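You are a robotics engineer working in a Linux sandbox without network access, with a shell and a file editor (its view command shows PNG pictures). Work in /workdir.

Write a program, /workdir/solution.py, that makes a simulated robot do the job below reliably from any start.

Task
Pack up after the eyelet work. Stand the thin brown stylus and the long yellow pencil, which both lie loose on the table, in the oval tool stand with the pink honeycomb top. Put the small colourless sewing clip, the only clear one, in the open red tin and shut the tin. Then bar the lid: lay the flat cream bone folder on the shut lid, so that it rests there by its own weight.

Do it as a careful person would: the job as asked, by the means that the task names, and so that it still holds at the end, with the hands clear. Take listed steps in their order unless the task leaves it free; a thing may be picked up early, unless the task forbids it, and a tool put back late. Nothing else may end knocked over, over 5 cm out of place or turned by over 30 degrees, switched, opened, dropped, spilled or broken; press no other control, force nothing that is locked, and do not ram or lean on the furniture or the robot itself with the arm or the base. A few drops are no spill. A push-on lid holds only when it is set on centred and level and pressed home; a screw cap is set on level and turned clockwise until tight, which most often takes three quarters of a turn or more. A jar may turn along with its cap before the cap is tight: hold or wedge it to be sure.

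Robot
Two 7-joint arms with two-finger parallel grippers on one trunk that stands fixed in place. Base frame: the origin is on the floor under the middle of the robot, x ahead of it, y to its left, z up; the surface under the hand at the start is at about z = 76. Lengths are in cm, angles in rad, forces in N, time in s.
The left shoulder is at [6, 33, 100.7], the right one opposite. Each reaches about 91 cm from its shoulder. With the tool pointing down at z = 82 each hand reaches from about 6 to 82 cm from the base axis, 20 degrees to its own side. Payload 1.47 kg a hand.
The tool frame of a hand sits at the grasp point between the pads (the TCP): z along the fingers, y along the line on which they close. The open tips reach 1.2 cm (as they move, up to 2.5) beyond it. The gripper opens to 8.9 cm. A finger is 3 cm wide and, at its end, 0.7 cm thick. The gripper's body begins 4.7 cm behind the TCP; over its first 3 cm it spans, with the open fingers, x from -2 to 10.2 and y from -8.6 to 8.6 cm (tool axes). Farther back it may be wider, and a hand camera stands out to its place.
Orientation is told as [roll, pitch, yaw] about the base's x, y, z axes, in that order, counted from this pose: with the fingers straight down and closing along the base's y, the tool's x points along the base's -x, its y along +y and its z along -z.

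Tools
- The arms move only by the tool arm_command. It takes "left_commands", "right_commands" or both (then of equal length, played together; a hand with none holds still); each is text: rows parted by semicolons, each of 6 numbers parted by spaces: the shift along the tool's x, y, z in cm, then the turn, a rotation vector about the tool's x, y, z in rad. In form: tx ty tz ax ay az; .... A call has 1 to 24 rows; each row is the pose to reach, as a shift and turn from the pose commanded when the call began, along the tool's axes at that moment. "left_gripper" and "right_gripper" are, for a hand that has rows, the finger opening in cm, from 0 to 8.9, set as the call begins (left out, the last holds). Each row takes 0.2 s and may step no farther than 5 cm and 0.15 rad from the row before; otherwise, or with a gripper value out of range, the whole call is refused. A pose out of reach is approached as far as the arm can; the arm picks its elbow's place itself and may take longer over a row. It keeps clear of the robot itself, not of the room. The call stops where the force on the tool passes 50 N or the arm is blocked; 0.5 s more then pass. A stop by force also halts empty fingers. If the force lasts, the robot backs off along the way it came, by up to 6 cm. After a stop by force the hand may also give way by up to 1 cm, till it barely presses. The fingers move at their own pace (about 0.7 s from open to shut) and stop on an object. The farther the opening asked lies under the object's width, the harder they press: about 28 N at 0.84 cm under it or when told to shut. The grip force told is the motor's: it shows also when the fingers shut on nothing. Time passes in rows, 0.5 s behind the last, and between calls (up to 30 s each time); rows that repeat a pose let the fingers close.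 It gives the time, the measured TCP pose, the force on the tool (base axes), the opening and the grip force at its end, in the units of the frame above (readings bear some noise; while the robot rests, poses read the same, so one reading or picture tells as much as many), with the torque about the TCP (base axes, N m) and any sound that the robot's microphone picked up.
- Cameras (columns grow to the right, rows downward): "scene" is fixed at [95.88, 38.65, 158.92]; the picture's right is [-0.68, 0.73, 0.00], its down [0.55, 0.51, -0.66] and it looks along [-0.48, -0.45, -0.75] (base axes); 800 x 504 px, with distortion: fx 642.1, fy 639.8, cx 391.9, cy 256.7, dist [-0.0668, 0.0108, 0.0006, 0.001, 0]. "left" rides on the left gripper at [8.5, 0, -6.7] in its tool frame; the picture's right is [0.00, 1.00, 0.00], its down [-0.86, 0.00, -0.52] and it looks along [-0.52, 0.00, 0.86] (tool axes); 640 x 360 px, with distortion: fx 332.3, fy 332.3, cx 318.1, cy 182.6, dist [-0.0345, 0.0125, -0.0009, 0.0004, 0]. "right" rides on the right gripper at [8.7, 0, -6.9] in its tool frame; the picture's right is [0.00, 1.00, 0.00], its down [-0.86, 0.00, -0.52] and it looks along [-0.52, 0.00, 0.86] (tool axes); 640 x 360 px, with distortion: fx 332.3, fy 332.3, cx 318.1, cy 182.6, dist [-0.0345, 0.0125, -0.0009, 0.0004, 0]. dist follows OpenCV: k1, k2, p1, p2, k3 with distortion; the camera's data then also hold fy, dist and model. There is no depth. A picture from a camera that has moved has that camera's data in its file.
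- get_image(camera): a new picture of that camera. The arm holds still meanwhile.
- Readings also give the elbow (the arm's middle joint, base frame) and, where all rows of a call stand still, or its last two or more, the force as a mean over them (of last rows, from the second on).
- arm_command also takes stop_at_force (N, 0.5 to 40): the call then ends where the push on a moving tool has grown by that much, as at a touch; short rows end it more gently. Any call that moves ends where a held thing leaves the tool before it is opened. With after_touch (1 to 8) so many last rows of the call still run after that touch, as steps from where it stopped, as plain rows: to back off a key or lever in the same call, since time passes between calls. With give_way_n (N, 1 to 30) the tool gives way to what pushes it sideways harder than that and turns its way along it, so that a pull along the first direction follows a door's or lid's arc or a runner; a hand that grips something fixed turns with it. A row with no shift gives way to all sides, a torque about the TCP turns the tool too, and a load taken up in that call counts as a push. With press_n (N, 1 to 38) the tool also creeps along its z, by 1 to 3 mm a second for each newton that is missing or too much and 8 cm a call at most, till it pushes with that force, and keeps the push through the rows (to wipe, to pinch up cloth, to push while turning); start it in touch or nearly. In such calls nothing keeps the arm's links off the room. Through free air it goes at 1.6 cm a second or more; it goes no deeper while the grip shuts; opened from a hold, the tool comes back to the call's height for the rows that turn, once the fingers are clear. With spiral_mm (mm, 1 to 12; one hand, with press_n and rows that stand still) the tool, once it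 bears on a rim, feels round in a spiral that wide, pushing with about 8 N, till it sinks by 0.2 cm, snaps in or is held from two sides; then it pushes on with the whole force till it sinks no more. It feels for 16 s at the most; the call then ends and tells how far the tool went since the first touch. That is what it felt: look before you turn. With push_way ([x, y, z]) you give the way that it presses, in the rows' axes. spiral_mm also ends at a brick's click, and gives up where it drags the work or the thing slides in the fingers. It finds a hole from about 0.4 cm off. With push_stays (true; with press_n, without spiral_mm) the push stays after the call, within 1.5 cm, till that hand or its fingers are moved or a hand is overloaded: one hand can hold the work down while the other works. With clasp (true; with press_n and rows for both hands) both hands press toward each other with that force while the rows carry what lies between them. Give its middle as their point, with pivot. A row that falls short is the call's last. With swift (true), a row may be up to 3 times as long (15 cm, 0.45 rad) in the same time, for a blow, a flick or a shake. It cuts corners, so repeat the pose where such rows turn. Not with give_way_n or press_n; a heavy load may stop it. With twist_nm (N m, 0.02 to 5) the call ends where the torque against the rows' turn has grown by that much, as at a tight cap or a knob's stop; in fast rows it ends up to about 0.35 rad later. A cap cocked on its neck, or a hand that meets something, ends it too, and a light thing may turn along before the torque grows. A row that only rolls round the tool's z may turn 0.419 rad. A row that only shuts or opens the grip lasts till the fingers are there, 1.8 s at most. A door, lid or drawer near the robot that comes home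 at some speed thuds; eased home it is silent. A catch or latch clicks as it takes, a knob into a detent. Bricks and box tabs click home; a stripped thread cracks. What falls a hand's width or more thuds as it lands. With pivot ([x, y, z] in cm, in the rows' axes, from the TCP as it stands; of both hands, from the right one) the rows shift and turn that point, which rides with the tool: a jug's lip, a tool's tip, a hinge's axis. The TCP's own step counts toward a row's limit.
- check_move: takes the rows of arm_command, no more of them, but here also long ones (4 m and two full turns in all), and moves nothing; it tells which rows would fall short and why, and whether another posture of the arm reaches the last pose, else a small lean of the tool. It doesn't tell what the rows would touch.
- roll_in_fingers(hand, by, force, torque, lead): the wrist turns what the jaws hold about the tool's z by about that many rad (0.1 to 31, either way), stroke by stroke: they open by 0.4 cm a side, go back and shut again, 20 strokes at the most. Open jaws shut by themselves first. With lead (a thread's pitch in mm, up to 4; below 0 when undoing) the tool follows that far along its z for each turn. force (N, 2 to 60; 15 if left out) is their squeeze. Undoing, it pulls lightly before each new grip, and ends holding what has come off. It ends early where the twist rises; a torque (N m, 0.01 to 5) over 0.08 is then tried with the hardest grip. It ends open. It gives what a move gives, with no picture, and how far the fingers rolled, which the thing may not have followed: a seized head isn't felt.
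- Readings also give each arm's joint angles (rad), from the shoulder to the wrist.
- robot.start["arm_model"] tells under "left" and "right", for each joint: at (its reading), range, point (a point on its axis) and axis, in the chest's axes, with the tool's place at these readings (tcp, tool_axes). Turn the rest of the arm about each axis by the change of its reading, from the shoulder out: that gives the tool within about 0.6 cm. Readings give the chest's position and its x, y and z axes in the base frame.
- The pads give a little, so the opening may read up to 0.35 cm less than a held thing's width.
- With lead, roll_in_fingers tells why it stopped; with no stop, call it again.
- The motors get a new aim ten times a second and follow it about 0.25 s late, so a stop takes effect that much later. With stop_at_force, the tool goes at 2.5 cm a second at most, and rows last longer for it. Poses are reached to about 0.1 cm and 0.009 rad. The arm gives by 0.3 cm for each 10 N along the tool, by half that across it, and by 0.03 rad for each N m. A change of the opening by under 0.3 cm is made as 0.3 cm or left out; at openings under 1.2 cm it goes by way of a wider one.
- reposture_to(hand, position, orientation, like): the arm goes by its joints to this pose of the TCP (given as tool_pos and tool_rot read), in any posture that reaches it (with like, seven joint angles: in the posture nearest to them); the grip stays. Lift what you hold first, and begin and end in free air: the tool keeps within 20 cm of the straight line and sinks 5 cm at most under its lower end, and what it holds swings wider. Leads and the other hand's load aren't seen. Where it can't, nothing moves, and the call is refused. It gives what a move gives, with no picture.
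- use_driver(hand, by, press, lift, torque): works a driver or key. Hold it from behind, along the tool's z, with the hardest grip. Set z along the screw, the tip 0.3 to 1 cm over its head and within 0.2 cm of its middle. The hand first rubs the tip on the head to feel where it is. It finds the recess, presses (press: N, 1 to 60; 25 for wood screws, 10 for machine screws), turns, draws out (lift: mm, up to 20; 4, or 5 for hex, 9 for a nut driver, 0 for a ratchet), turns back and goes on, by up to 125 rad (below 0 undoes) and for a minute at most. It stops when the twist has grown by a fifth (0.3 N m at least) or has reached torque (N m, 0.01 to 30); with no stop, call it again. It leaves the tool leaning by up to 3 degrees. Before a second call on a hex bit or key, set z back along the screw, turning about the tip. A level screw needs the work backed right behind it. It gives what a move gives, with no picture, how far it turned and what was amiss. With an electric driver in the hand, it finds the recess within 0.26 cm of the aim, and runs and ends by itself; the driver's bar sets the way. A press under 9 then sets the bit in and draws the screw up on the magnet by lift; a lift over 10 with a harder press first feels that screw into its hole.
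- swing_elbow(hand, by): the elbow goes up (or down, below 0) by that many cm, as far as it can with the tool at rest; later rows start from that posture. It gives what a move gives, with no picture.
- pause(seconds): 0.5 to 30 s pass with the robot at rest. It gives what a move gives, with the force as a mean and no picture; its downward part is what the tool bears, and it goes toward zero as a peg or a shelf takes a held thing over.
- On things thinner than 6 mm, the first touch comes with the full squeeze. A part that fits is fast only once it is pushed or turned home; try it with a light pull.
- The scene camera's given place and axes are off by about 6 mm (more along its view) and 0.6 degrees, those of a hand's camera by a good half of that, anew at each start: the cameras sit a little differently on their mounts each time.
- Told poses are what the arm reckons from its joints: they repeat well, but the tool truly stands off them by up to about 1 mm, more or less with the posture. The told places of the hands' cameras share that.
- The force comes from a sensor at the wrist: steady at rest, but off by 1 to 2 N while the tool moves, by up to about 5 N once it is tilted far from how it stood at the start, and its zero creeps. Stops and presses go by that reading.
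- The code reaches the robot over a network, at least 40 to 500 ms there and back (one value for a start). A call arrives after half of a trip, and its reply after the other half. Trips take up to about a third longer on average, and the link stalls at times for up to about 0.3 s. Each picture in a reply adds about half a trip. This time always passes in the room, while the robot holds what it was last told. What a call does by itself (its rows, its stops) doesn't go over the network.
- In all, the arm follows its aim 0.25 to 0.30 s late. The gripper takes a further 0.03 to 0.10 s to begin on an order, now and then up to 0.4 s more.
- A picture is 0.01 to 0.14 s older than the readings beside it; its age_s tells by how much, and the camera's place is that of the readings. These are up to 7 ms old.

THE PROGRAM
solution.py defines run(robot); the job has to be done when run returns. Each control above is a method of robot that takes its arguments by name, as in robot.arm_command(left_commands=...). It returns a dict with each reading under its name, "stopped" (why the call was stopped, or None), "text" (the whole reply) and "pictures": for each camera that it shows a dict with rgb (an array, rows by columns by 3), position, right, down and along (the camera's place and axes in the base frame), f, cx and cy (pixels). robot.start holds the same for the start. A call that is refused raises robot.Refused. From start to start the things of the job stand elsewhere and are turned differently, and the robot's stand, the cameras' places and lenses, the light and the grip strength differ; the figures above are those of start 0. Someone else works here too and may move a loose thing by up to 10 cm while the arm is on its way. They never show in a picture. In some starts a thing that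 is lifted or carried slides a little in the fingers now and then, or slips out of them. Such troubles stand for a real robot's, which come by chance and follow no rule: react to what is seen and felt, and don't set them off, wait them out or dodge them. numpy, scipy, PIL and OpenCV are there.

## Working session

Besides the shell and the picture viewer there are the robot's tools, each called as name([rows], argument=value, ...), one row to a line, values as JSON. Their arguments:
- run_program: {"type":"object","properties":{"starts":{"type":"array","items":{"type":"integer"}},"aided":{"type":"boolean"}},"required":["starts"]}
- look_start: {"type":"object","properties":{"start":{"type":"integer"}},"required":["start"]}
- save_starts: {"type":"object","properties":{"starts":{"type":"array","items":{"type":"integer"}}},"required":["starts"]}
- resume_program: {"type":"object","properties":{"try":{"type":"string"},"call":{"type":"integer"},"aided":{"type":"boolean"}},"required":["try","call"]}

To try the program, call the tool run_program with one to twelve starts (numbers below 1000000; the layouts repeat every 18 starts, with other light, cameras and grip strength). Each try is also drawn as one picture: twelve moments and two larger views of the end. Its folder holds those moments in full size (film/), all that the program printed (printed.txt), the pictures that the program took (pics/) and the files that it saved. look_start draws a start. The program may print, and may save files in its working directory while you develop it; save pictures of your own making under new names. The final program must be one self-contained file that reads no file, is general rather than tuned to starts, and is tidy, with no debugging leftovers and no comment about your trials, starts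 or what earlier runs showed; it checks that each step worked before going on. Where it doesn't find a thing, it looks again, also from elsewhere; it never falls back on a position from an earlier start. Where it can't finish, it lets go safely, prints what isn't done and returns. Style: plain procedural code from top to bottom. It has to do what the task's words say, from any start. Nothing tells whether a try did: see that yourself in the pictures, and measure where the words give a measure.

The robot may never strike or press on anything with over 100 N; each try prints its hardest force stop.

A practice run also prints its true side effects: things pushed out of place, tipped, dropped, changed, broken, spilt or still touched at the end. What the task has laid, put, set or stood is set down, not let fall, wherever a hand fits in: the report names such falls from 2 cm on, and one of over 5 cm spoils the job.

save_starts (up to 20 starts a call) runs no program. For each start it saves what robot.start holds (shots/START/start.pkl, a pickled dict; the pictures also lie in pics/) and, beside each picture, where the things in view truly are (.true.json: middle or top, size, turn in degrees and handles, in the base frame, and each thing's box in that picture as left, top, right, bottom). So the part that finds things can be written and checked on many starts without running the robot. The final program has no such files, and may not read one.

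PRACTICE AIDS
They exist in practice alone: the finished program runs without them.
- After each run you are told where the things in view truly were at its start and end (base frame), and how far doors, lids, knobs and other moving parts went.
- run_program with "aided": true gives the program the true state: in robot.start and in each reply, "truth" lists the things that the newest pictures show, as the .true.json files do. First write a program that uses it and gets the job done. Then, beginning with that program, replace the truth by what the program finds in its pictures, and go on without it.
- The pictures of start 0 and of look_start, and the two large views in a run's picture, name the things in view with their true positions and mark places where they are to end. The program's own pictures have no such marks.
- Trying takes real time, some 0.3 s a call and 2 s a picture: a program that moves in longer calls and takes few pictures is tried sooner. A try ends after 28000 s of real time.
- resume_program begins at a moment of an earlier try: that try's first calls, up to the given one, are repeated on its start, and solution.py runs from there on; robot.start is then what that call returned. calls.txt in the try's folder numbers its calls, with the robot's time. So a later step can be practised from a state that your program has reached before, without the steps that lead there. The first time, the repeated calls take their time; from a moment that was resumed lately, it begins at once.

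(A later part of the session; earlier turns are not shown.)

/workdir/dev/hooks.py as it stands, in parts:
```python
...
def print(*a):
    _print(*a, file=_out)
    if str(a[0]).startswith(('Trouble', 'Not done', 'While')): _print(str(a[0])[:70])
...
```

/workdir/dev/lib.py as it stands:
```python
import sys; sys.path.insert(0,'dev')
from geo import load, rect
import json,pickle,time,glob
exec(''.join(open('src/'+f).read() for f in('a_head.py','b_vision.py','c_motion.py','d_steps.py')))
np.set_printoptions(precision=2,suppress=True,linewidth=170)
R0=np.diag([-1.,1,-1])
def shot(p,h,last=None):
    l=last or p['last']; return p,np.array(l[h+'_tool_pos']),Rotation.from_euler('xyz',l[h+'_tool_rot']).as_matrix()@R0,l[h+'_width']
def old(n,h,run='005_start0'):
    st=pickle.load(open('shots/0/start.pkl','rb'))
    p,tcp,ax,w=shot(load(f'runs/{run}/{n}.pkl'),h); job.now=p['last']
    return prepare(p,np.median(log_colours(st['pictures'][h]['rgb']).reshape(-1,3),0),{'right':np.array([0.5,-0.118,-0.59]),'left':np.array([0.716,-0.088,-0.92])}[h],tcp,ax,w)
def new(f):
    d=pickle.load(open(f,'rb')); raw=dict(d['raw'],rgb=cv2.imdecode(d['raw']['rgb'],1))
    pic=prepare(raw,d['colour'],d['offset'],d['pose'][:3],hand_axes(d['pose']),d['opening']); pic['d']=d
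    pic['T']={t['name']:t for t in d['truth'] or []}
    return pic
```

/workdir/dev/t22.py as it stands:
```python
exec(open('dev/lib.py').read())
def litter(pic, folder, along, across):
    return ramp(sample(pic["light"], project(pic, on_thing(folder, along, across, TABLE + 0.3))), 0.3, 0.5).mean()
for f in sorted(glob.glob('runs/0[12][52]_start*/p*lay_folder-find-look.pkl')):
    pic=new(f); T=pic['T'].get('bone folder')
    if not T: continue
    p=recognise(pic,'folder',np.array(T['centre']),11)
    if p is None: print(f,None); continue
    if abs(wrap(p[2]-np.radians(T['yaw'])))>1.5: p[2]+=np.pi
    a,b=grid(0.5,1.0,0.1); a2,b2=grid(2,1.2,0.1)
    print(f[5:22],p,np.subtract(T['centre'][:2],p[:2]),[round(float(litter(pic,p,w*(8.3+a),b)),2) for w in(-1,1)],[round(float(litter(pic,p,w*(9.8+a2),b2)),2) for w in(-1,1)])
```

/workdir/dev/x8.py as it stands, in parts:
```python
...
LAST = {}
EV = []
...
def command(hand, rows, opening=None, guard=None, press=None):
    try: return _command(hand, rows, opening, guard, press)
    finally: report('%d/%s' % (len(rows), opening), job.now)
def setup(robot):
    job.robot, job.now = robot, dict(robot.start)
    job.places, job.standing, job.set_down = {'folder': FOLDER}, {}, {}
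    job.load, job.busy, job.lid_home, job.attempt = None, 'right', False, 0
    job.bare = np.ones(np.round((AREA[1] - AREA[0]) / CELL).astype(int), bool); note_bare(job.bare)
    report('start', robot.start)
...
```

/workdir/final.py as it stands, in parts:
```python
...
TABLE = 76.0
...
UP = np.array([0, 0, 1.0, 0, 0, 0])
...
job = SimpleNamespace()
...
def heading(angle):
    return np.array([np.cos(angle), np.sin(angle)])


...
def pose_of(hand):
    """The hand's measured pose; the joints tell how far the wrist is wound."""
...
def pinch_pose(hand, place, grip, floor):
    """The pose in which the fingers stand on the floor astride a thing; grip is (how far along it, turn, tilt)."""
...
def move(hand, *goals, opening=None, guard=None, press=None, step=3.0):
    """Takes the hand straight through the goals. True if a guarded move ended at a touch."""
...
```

```bash
cd /workdir; for f in runs/031*/log.txt; do echo "$f: $(grep -E 'Trouble' $f | cut -c10-60 | sort | uniq -c | tr '\n' ';')"; grep "lay_folder/pinch/set_opening" $f | cut -c1-140; done; cat runs/027_start105/printed.txt | cut -c1-250; cat runs/028_start105/printed.txt | cut -c1-150
```

```text
runs/031_start120/log.txt:       1 the folder slipped out of the fingers;
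   349.6 lay_folder/pinch/set_opening r 1 [ 77.1  -26.72  78.93   0.11   0.14   0.02] w 1.83 F [-0.1, -1.0, 1.5]   
   393.0 lay_folder/pinch/set_opening l 1 [66.74 -0.13 78.74 -0.49  0.14 -0.07] w 1.83 F [0.4, 0.3, 1.0]   
runs/031_start121/log.txt:       2 the folder slipped out of the fingers;
   368.2 lay_folder/pinch/set_opening r 1 [ 76.54 -26.84  78.92   0.11   0.15   0.02] w 1.82 F [0.1, -0.4, 0.6]   
   414.3 lay_folder/pinch/set_opening r 1 [ 76.85 -27.58  78.93   0.21   0.15   0.03] w 1.82 F [-0.1, 0.8, 1.1]   
   459.5 lay_folder/pinch/set_opening r 1 [69.81 -5.   78.73  0.86  0.1   0.12] w 1.82 F [0.1, -0.1, 0.4]   
runs/031_start122/log.txt:       1 stopped in row 5 (left hand): the force on the tool;      5 stopped in row 5 (right hand): the force on the too;      6 the left arm fell short;
runs/031_start123/log.txt: 
   403.6 lay_folder/pinch/set_opening r 1 [ 71.59 -27.04  78.61   0.11  -0.    -0.01] w 1.84 F [0.2, 1.1, 1.3]   
runs/031_start124/log.txt:       2 the folder slipped out of the fingers;
   325.6 lay_folder/pinch/set_opening r 1 [ 67.25 -16.91  78.86   0.11  -0.     0.  ] w 1.85 F [-0.3, -1.0, 1.3]   
   367.0 lay_folder/pinch/set_opening r 1 [66.59 -5.69 78.88 -0.17 -0.   -0.  ] w 1.85 F [-0.2, 0.0, 1.1]   
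   414.2 lay_folder/pinch/set_opening r 1 [56.6   3.59 78.65  1.16 -0.    0.  ] w 1.85 F [0.4, -0.1, 0.7]   
runs/031_start125/log.txt: 
   383.9 lay_folder/pinch/set_opening r 1 [ 62.02 -26.68  78.7    0.1   -0.     0.  ] w 1.85 F [0.1, -0.1, 1.1]   
runs/031_start126/log.txt: 
   339.2 lay_folder/pinch/set_opening r 1 [ 72.25 -16.85  78.82   0.09   0.15   0.01] w 1.83 F [0.3, -0.3, 0.9]   
runs/031_start127/log.txt: 
   360.2 lay_folder/pinch/set_opening r 1 [ 62.29 -11.73  78.78   0.11   0.     0.  ] w 1.84 F [0.1, 0.0, 0.6]   
runs/031_start128/log.txt:       1 the clip slipped out of the fingers;      3 the folder slipped out of the fingers;
   445.1 lay_folder/pinch/set_opening r 1 [ 67.14 -11.75  78.73   0.12  -0.     0.  ] w 1.83 F [0.8, 1.4, 1.8]   
   486.1 lay_folder/pinch/set_opening r 1 [ 68.49 -11.31  78.73   0.12  -0.     0.  ] w 1.83 F [0.8, -0.3, 2.0]   
   527.5 lay_folder/pinch/set_opening r 1 [ 69.43 -10.89  78.75   0.13   0.     0.  ] w 1.83 F [0.2, 0.8, 2.0]   
   567.0 lay_folder/pinch/set_opening l 1 [41.62 21.03 78.54 -1.88  0.    0.  ] w 1.83 F [-0.4, 0.3, 1.6]   
runs/031_start131/log.txt:       3 the right arm fell short;
   336.4 lay_folder/pinch/set_opening r 1 [71.83 -6.87 78.9   0.11  0.15  0.02] w 1.84 F [-0.1, 0.0, 0.5]   
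   383.3 lay_folder/pinch/set_opening r 1 [71.88 -6.79 78.9   0.12  0.15  0.02] w 1.84 F [-0.3, 0.7, 0.7]   
   429.9 lay_folder/pinch/set_opening r 1 [71.92 -6.86 78.9   0.11  0.15  0.02] w 1.84 F [-0.2, 0.0, -0.1]   
   478.4 lay_folder/pinch/set_opening r 1 [71.39 -6.93 78.9   0.11  0.15  0.02] w 1.84 F [0.4, -0.2, 1.7]   
runs/031_start136/log.txt: 
   414.4 lay_folder/pinch/set_opening r 1 [ 76.55 -12.05  79.15   0.11   0.29   0.04] w 1.85 F [0.0, 0.7, 1.0]   
runs/031_start137/log.txt: 
   316.0 lay_folder/pinch/set_opening r 1 [ 67.15 -16.73  78.79   0.12  -0.    -0.  ] w 1.82 F [-0.1, 0.4, -0.2]   
tilt 0.3 along 3.7 lift 0 (0,)
0 off 0.00 z -0.10 -0.10 [0.5, [76.5, 0.0]] 1.85 
1 off 0.10 z -0.10 -0.10 [0.7, [76.5, 0.0]] 1.85 
2 off -0.10 z -0.11 -0.11 [0.8, [76.5, 1.0]] 1.85 <1/3.1500000000000004: pear c[-0.1, 0.2, -0.1, -1.0, -1.0]>
3 off 0.20 z -0.11 -0.11 [0.1, [76.5, 0.0]] 1.85 
4 off -0.20 z -0.11 -0.11 [0.1, [76.5, 0.0]] 1.85 
5 off 0.15 z -0.06 -0.06 [0.3, [76.5, 1.0]] 1.85 
6 off -0.15 z -0.11 -0.11 [0.7, [76.5, 1.0]] 1.85 
7 off 0.30 z -0.04 -0.04 [0.4, [76.5, 0.0]] 1.85 
8 off -0.30 z -0.07 -0.07 [0.7, [76.5, 1.0]] 1.85 
real 144
tilt 0.15 along 3.7 lift 0 (0,)
0 off 0.00 z -0.11 -0.11 [0.9, [76.5, 1.0]] 1.85 
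1 off 0.10 z -0.09 -0.09 [0.0, [76.5, 0.0]] 1.85 
2 off -0.10 z -0.12 -0.12 [1.1, [76.5, 1.0]] 1.85 
3 off 0.20 z 0.02 0.02 [7.8, [76.8, 39.0]] 0.48 
4 off -0.20 z -0.08 -0.08 [0.6, [76.5, 1.0]] 1.85 
5 off 0.15 z -0.01 -0.01 [-0.1, [76.5, 0.0]] 1.85 
6 off -0.15 z -0.07 -0.07 [0.6, [76.5, 0.0]] 1.85 
7 off 0.30 z 0.08 0.08 [8.0, [76.8, 38.0]] 0.53 <1/0: pear c[0.1, 0.5, -0.2, 2.0, -3.0] punch [0.0, -0.1, 0.3, -1.0, 2.0] offcut[-0.1, -0.1, 0.1, 0.0, 4.0] offcut[-0.1, -0.1, 0.1, 0.0, 4.0] offcut[-0.1, 0.0, 0.2, 0.0, 4.0] luggag[0.0, -0.1, 0.4, 0.0,
8 off -0.30 z -0.10 -0.10 [7.8, [77.1, 52.0]] 0.72 <7/None: offcut[0.0, 0.0, 0.3, 0.0, 0.0] offcut[0.0, -0.1, 0.3, 0.0, 0.0] offcut[0.0, -0.1, 0.2, 0.0, 0.0]> <1/0: pear c[-0.2, 0.2, -0.8, -4.0, -13.0] offcut[0.0, 0.2, 0.1, -2.0, 0.0] punch [0.0, -0.
real 157
tilt 0.45 along 3.8 lift 0 (0,)
0 off 0.00 z -0.08 -0.08 [0.4, [76.5, 1.0]] 1.85 
1 off 0.10 z -0.08 -0.08 [0.8, [76.5, 1.0]] 1.85 <1/0: pear c[-0.2, 0.4, 0.0, 0.0, 0.0] punch [0.0, -0.1, 0.3, 0.0, 1.0] offcut[0.0, -0.2, 0.1, 0.0, 1
2 off -0.10 z -0.01 -0.01 [0.5, [76.6, 2.0]] 1.85 <1/None: offcut[-0.2, 0.0, 0.1, 0.0, 2.0] luggag[0.0, 0.0, 0.2, 0.0, 1.0]> <1/2.85: pear c[-0.4, 0.3
3 off 0.20 z -0.05 -0.05 [0.6, [76.7, 2.0]] 1.85 <1/None: pear c[-0.2, 0.0, -0.1, 1.0, -1.0] punch [-0.3, 0.2, 0.0, 2.0, 0.0] offcut[0.0, -0.1, 0.1, 0
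4 off -0.20 z -0.03 -0.03 [0.3, [76.6, 3.0]] 1.85 <1/2.85: offcut[0.0, -0.2, 0.0, 0.0, 0.0] offcut[0.0, -0.2, 0.1, 0.0, 0.0]> <7/None: punch [0.0, -0.
5 off 0.15 z -0.02 -0.02 [0.6, [76.6, 2.0]] 1.85 <1/None: punch [0.0, -0.2, 0.0, 0.0, 0.0] luggag[0.0, -0.2, 0.0, -1.0, 0.0]> <1/2.85: offcut[0.0, -0.
6 off -0.15 z -0.05 -0.05 [0.4, [76.6, 1.0]] 1.85 <1/None: punch [0.0, -0.2, 0.0, 0.0, 0.0] luggag[0.0, -0.2, 0.0, -1.0, 0.0]> <1/2.85: offcut[0.0, -0
7 off 0.30 z -0.02 -0.02 [0.9, [76.6, 1.0]] 1.85 <8/None: pear c[0.2, 0.1, -0.1, 0.0, 0.0] punch [0.1, -0.2, 0.0, 0.0, 0.0]> <1/0: luggag[0.0, 0.0, 0.
8 off -0.30 z -0.05 -0.05 [1.1, [76.6, 1.0]] 1.85 <1/2.85: luggag[0.2, 0.0, 0.0, -1.0, 0.0]> <1/0: pear c[0.0, 0.2, 0.1, -1.0, 0.0]>
real 426
tilt 0.3 along 3.7 lift 0 (0,)
0 off 0.00 z -0.05 -0.05 [1.3, [76.6, 2.0]] (1.85, [78.0, 2.0]) 
1 off 0.10 z -0.05 -0.05 [0.9, [76.6, 1.0]] (1.85, [78.0, 1.0]) <1/None: luggag[-0.1, 0.2, 0.0, -2.0, 0.0] luggag[0.0, 0.0, 0.0, -3.0, -1.0]> <4/None:
2 off -0.10 z -0.05 -0.05 [0.4, [76.6, 1.0]] (1.85, [78.1, 1.0]) <1/0: pear c[0.1, 0.3, -0.1, 0.0, -1.0]>
3 off 0.20 z -0.05 -0.05 [0.8, [76.6, 2.0]] (1.85, [78.0, 2.0]) 
4 off -0.20 z -0.04 -0.04 [0.5, [76.6, 1.0]] (1.85, [78.1, 1.0]) <1/0: pear c[0.0, 0.3, 0.0, -1.0, 0.0]>
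5 off 0.15 z -0.05 -0.05 [0.3, [76.6, 1.0]] (1.85, [78.0, 1.0]) <4/None: punch [0.1, -0.2, 0.0, 1.0, -1.0] luggag[-0.1, 0.1, 0.0, -3.0, 0.0] luggag[0.
6 off -0.15 z -0.05 -0.05 [0.5, [76.6, 1.0]] (1.85, [78.0, 1.0]) <1/None: offcut[0.0, -0.2, 0.0, 0.0, 0.0]>
7 off 0.30 z -0.03 -0.03 [0.6, [76.6, 1.0]] (1.85, [78.1, 1.0]) <1/0: pear c[0.0, 0.2, 0.0, 0.0, 0.0]>
8 off -0.30 z -0.05 -0.05 [1.2, [76.6, 1.0]] (1.85, [78.0, 1.0]) <1/2.85: punch [0.0, -0.2, -0.1, 0.0, 0.0] luggag[0.0, 0.1, 0.0, -3.0, 0.0]>
real 674
```

```bash
cd /workdir; cat > dev/x8b.py <<'E'
FOLDER = np.array([68.6, -26.1, 3.24])
def fol():
    return [v for kk, v in LAST.items() if kk[0][:4] == 'bone'][0].tolist()
def run(robot):
    setup(robot)
    here = pose_of('right')
    move('right', here + UP * 2)
    for n, w in ((1, 8.9), (3, 0), (3, 8.9), (1, 0), (1, 3.15), (3, 0), (3, 3.15)):
        t = job.now['t']; rows = [np.zeros(6), [0, 0, -0.3, 0, 0, 0], [0, 0, 0, 0, 0, 0]][:n]
        command('right', rows, w); print(n, w, round(job.now['t'] - t, 2), job.now['right_width'], end=' | ')
    pose = pinch_pose('right', FOLDER, (3.7, np.pi, 0.3), TABLE + 0.2)
    move('right', pose + UP * 1.0, opening=3.15)
    move('right', pose - UP * 0.7, guard=2, step=0.25)
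    here = pose_of('right'); t = job.now['t']; t0 = time.time()
    away = np.r_[4 * heading(FOLDER[2]), 0, 0, 0, 0]
    move('right', here, here, here + UP * 0.6, here + away + UP * 1.2, opening=0, step=0.7)
    print(job.now['t'] - t, time.time() - t0, job.now['right_width'], fol(), EV)
E
cat final.py dev/x8.py dev/x8b.py > solution.py; sed -i 's/runs\/0\[12\]\[52\]_start\*\/p\*lay_folder-find-look.pkl/runs\/0[123][521]_start*\/p*lay_folder*find-look.pkl/' dev/t22.py; python dev/t22.py | cut -c1-70 | head -70
```

```text
015_start10/p24_l [ 83.38 -11.21   3.24] [0.22 0.11] [1.0, 0.02] [1.0,
015_start11/p24_l [ 73.5  -16.12   3.24] [0.1  0.02] [1.0, 0.0] [1.0, 
015_start11/p26_l [48.13 16.47  3.6 ] [0.07 0.03] [0.0, 0.0] [0.0, 0.0
015_start11/p27_l [48.1  16.58  3.6 ] [ 0.1  -0.08] [0.0, 0.0] [0.0, 0
015_start13/p24_l [ 83.37 -26.1    3.25] [0.23 0.  ] [1.0, 0.01] [1.0,
015_start13/p26_l [ 83.2  -23.52   3.63] [ 0.1  -0.08] [0.79, 0.13] [0
015_start13/p27_l [ 83.22 -23.52   3.63] [ 0.08 -0.08] [0.75, 0.11] [0
015_start15/p24_l [ 78.34 -26.09   3.24] [ 0.26 -0.01] [1.0, 0.01] [1.
015_start15/p25_l [ 78.5  -25.91   3.25] [ 0.2  -0.09] [1.0, 0.02] [1.
015_start16/p24_l [ 73.47 -16.17   3.24] [0.13 0.07] [1.0, 0.03] [1.0,
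015_start17/p27_l [ 68.31 -26.25   3.24] [0.29 0.15] [1.0, 0.0] [0.98,
015_start17/p28_l [ 68.35 -26.22   3.24] [0.25 0.12] [1.0, 0.0] [1.0, 
015_start18/p24_l [ 78.52 -16.31   3.24] [0.08 0.21] [1.0, 0.01] [1.0,
015_start18/p26_l [ 78.83 -15.97   3.29] [-0.03  0.17] [1.0, 0.08] [1.
015_start23/p26_l [78.39 -6.26  3.25] [0.21 0.16] [1.0, 0.03] [1.0, 0.
015_start23/p28_l [78.14 -6.3   3.26] [0.26 0.1 ] [1.0, 0.0] [1.0, 0.0
015_start4/p28_la [73.38 -6.26  3.25] [0.22 0.16] [1.0, 0.01] [1.0, 0.
015_start4/p30_la [73.58 -5.33  3.4 ] [0.12 0.13] [1.0, 0.07] [1.0, 0.
015_start7/p24_la [ 73.64 -20.91   3.25] [-0.04 -0.19] [1.0, 0.02] [1.
015_start8/p24_la [ 68.45 -16.26   3.25] [0.15 0.16] [1.0, 0.02] [1.0,
022_start100/p24_ [ 83.56 -11.15   3.25] [0.04 0.05] [1.0, 0.06] [1.0,
022_start100/p26_ [ 81.39 -11.38   3.25] [0.01 0.08] [0.59, 0.0] [0.89
022_start100/p28_ [77.02 -5.26  3.36] [0.18 0.06] [0.01, 0.0] [0.05, 0
022_start100/p29_ [77.23 -5.21  3.36] [-0.03  0.01] [0.0, 0.0] [0.0, 0
022_start100/p31_ [72.43  8.12  3.41] [ 0.27 -0.02] [0.0, 0.0] [0.17, 
022_start101/p24_ [ 73.4  -16.11   3.25] [0.2  0.01] [1.0, 0.02] [1.0,
022_start101/p26_ [ 73.31 -16.13   3.24] [ 0.29 -0.07] [1.0, 0.0] [1.0
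022_start101/p28_ [45.95  6.76  3.41] [-0.05 -0.16] [0.0, 0.0] [0.0, 0
022_start102/p27_ [ 83.5  -25.94   3.25] [ 0.1  -0.16] [1.0, 0.04] [1.
022_start103/p24_ [ 83.44 -26.27   3.24] [0.16 0.17] [1.0, 0.02] [1.0,
022_start104/p24_ [ 68.42 -26.07   3.24] [ 0.18 -0.03] [0.98, 0.01] [0
022_start104/p25_ [ 68.33 -26.07   3.24] [ 0.27 -0.03] [1.0, 0.01] [1.
022_start105/p24_ [ 78.47 -26.11   3.25] [0.13 0.01] [1.0, 0.03] [1.0,
022_start106/p24_ [ 73.46 -16.11   3.25] [0.14 0.01] [1.0, 0.04] [1.0,
022_start106/p26_ [ 73.07 -16.07   3.25] [ 0.33 -0.03] [1.0, 0.0] [1.0
022_start106/p27_ [ 73.07 -16.09   3.25] [ 0.33 -0.01] [1.0, 0.0] [1.0
022_start107/p29_ [ 68.53 -26.16   3.25] [0.07 0.06] [0.99, 0.01] [0.8
022_start107/p30_ [ 68.51 -26.16   3.25] [0.09 0.06] [1.0, 0.0] [0.99,
022_start108/p27_ [ 78.34 -16.08   3.24] [ 0.26 -0.02] [1.0, 0.02] [1.
022_start109/p24_ [ 68.33 -11.06   3.25] [ 0.27 -0.04] [1.0, 0.01] [1.
022_start109/p26_ [68.2  -9.62  3.34] [ 0.2  -0.18] [0.14, 0.0] [0.62,
022_start109/p28_ [67.93 -8.47  3.56] [ 0.17 -0.13] [0.05, 0.04] [0.29
022_start111/p24_ [ 68.38 -26.12   3.25] [0.22 0.02] [1.0, 0.0] [0.53,
022_start111/p25_ [ 68.39 -26.12   3.25] [0.21 0.02] [1.0, 0.0] [1.0, 
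022_start113/p24_ [78.38 -6.25  3.25] [0.22 0.15] [1.0, 0.02] [1.0, 0.
031_start120/p24_ [ 83.4  -25.95   3.25] [ 0.2  -0.15] [1.0, 0.02] [1.
031_start120/p25_ [ 79.97 -26.42   3.26] [-0.07 -0.18] [0.0, 0.0] [0.5
031_start120/p27_ [66.21 -0.42  2.67] [ 0.19 -0.28] [0.0, 0.08] [0.0, 
031_start120/p28_ [66.53  0.09  2.66] [ 0.27 -0.19] [0.0, 0.04] [0.0, 
031_start121/p24_ [ 83.46 -26.05   3.25] [ 0.14 -0.05] [1.0, 0.01] [1.
031_start121/p25_ [ 79.71 -26.47   3.25] [-0.01 -0.13] [0.0, 0.0] [0.3
031_start121/p27_ [ 80.18 -26.84   3.35] [-0.28 -0.16] [0.0, 0.0] [0.4
031_start121/p28_ [ 79.94 -26.9    3.35] [-0.04 -0.1 ] [0.0, 0.0] [0.3
031_start121/p30_ [70.02 -4.82  3.99] [-0.02 -0.18] [0.0, 0.0] [0.02, 
031_start121/p31_ [69.97 -4.83  4.  ] [ 0.03 -0.17] [0.0, 0.0] [0.0, 0
031_start123/p24_ [ 78.32 -26.23   3.25] [0.28 0.13] [1.0, 0.01] [1.0,
031_start123/p25_ [ 74.49 -26.66   3.25] [0.21 0.06] [0.0, 0.0] [0.43,
031_start124/p24_ [ 73.43 -16.23   3.24] [0.17 0.13] [1.0, 0.0] [1.0, 
031_start124/p25_ [ 69.74 -16.56   3.25] [-0.04  0.06] [0.0, 0.0] [0.4
031_start124/p27_ [66.59 -5.68  2.98] [0.01 0.08] [0.0, 0.0] [0.0, 0.0
031_start124/p28_ [66.56 -5.68  2.98] [0.04 0.08] [0.0, 0.0] [0.0, 0.0
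031_start124/p30_ [56.69  4.02  4.3 ] [ 0.11 -0.02] [0.0, 0.0] [0.0, 0
031_start124/p31_ [56.73  4.06  4.3 ] [ 0.07 -0.06] [0.0, 0.01] [0.0, 
031_start125/p24_ [ 68.27 -26.12   3.24] [0.33 0.02] [1.0, 0.0] [1.0, 
031_start125/p25_ [ 68.27 -26.09   3.24] [ 0.33 -0.01] [1.0, 0.0] [1.0
031_start125/p26_ [ 64.56 -26.45   3.24] [ 0.24 -0.05] [0.0, 0.0] [0.4
031_start126/p24_ [ 78.28 -16.29   3.24] [0.32 0.19] [1.0, 0.02] [1.0,
031_start126/p25_ [ 74.43 -16.63   3.24] [0.37 0.13] [0.0, 0.0] [0.43,
031_start127/p26_ [ 68.37 -11.08   3.24] [ 0.23 -0.02] [0.99, 0.0] [0.
031_start127/p27_ [ 64.73 -11.44   3.25] [ 0.07 -0.06] [0.0, 0.0] [0.4
```

resume_program(try="031_start125", call=156, aided=true)

```text
start 125: the program ran to its end; ended at 375 s after 11 calls; force stops 0; side effects: bone folder is still touched; picture: runs/035_start125/film.png
truly, at the start (base frame, cm): pencil middle [32.5, -31.8, 76.4], turned -90.0 degrees; tool stand middle [50.0, -18.0, 77.7], turned -90.0 degrees; embossing stylus middle [31.0, -10.9, 76.3], turned -90.0 degrees; sewing clip middle [46.0, 12.0, 76.3], turned -90.0 degrees; eyelet tin middle [45.0, 0.0, 76.5], turned -90.0 degrees; tin lid middle [45.0, 5.4, 80.4], turned to 115.0 degrees (shut 0.0, open 115.0); bone folder middle [68.6, -26.1, 76.5], turned -174.0 degrees; clip jaw middle [46.0, 11.8, 76.6], turned to -0.0 degrees (shut 0.0, open 32.0); eyelet middle [45.0, 2.2, 76.3], turned -53.0 degrees; eyelet middle [45.9, 1.1, 76.3], turned -53.0 degrees; eyelet middle [43.8, 0.0, 76.3], turned -53.0 degrees; eyelet middle [45.7, -1.1, 76.3], turned -53.0 degrees; eyelet middle [45.3, -2.2, 76.3], turned -53.0 degrees; plain gift tag middle [58.3, 26.5, 76.0], turned 121.0 degrees; tag end middle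 [60.6, 27.9, 76.0], turned to 0.0 degrees (shut 0.0, open 80.0); clip jaw middle [66.9, -4.8, 76.8], turned to 2.0 degrees (shut 0.0, open 32.0)
truly, at the end (base frame, cm): pencil middle [49.9, -20.9, 83.9], turned 139.0 degrees; tool stand middle [50.0, -18.0, 77.7], turned -90.0 degrees; embossing stylus middle [49.2, -15.4, 82.9], turned 178.0 degrees; eyelet tin middle [45.0, -0.1, 76.5], turned -90.0 degrees; tin lid middle [45.0, -0.1, 77.2], turned to 1.2 degrees (shut 0.0, open 115.0); bone folder middle [64.6, -26.5, 77.7], turned -174.0 degrees; pear card middle [67.5, -31.8, 77.6], turned 22.0 degrees; offcut card middle [67.9, -37.1, 76.0], turned 19.0 degrees; punch pliers middle [76.3, -34.7, 77.5], turned 22.0 degrees; offcut card middle [77.7, -22.2, 76.4], turned 154.0 degrees; luggage tag middle [77.5, -32.7, 76.3], turned 178.0 degrees; glue bottle middle [70.1, -8.6, 78.2], turned 146.0 degrees; ruler middle [71.6, -42.1, 76.2], turned -33.0 degrees; luggage tag middle [78.6, -33.4, 76.4], turned 159.0 degrees; luggage tag middle [76.9, -37.1, 76.3], turned -179.0 degrees; pliers handle middle [76.6, -39.1, 77.4], turned to -0.0 degrees (shut 0.0, open 8.0)
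truly, parts that move: tin lid turns from 0 (shut) to 115 (open) degrees: 115 at the start, 1.2 to 115 on the way, 1.2 at the end; clip jaw turns from 0 (shut) to 32 (open) degrees: -0 at the start, -0 to -0 on the way, -0 at the end; tag end turns from 0 (shut) to 80 (open) degrees: 0 at the start, 0 to 0 on the way, 0 at the end; clip jaw turns from 0 (shut) to 32 (open) degrees: 2 at the start, 2 to 2 on the way, 2 at the end; pliers handle turns from 0 (shut) to 8 (open) degrees: -0 at the start, -0 to -0 on the way, -0 at the end
1 8.9 1.6 8.84 | 3 0 2.1 0.0 | 3 8.9 2.1 8.84 | 1 0 1.6 0.0 | 1 3.15 1.5 3.19 | 3 0 1.8 0.0 | 3 3.15 1.9 3.19 | 3.0 9.327746629714966 1.85 [64.6, -26.5, 77.7, -174.0, 0.0] []
```

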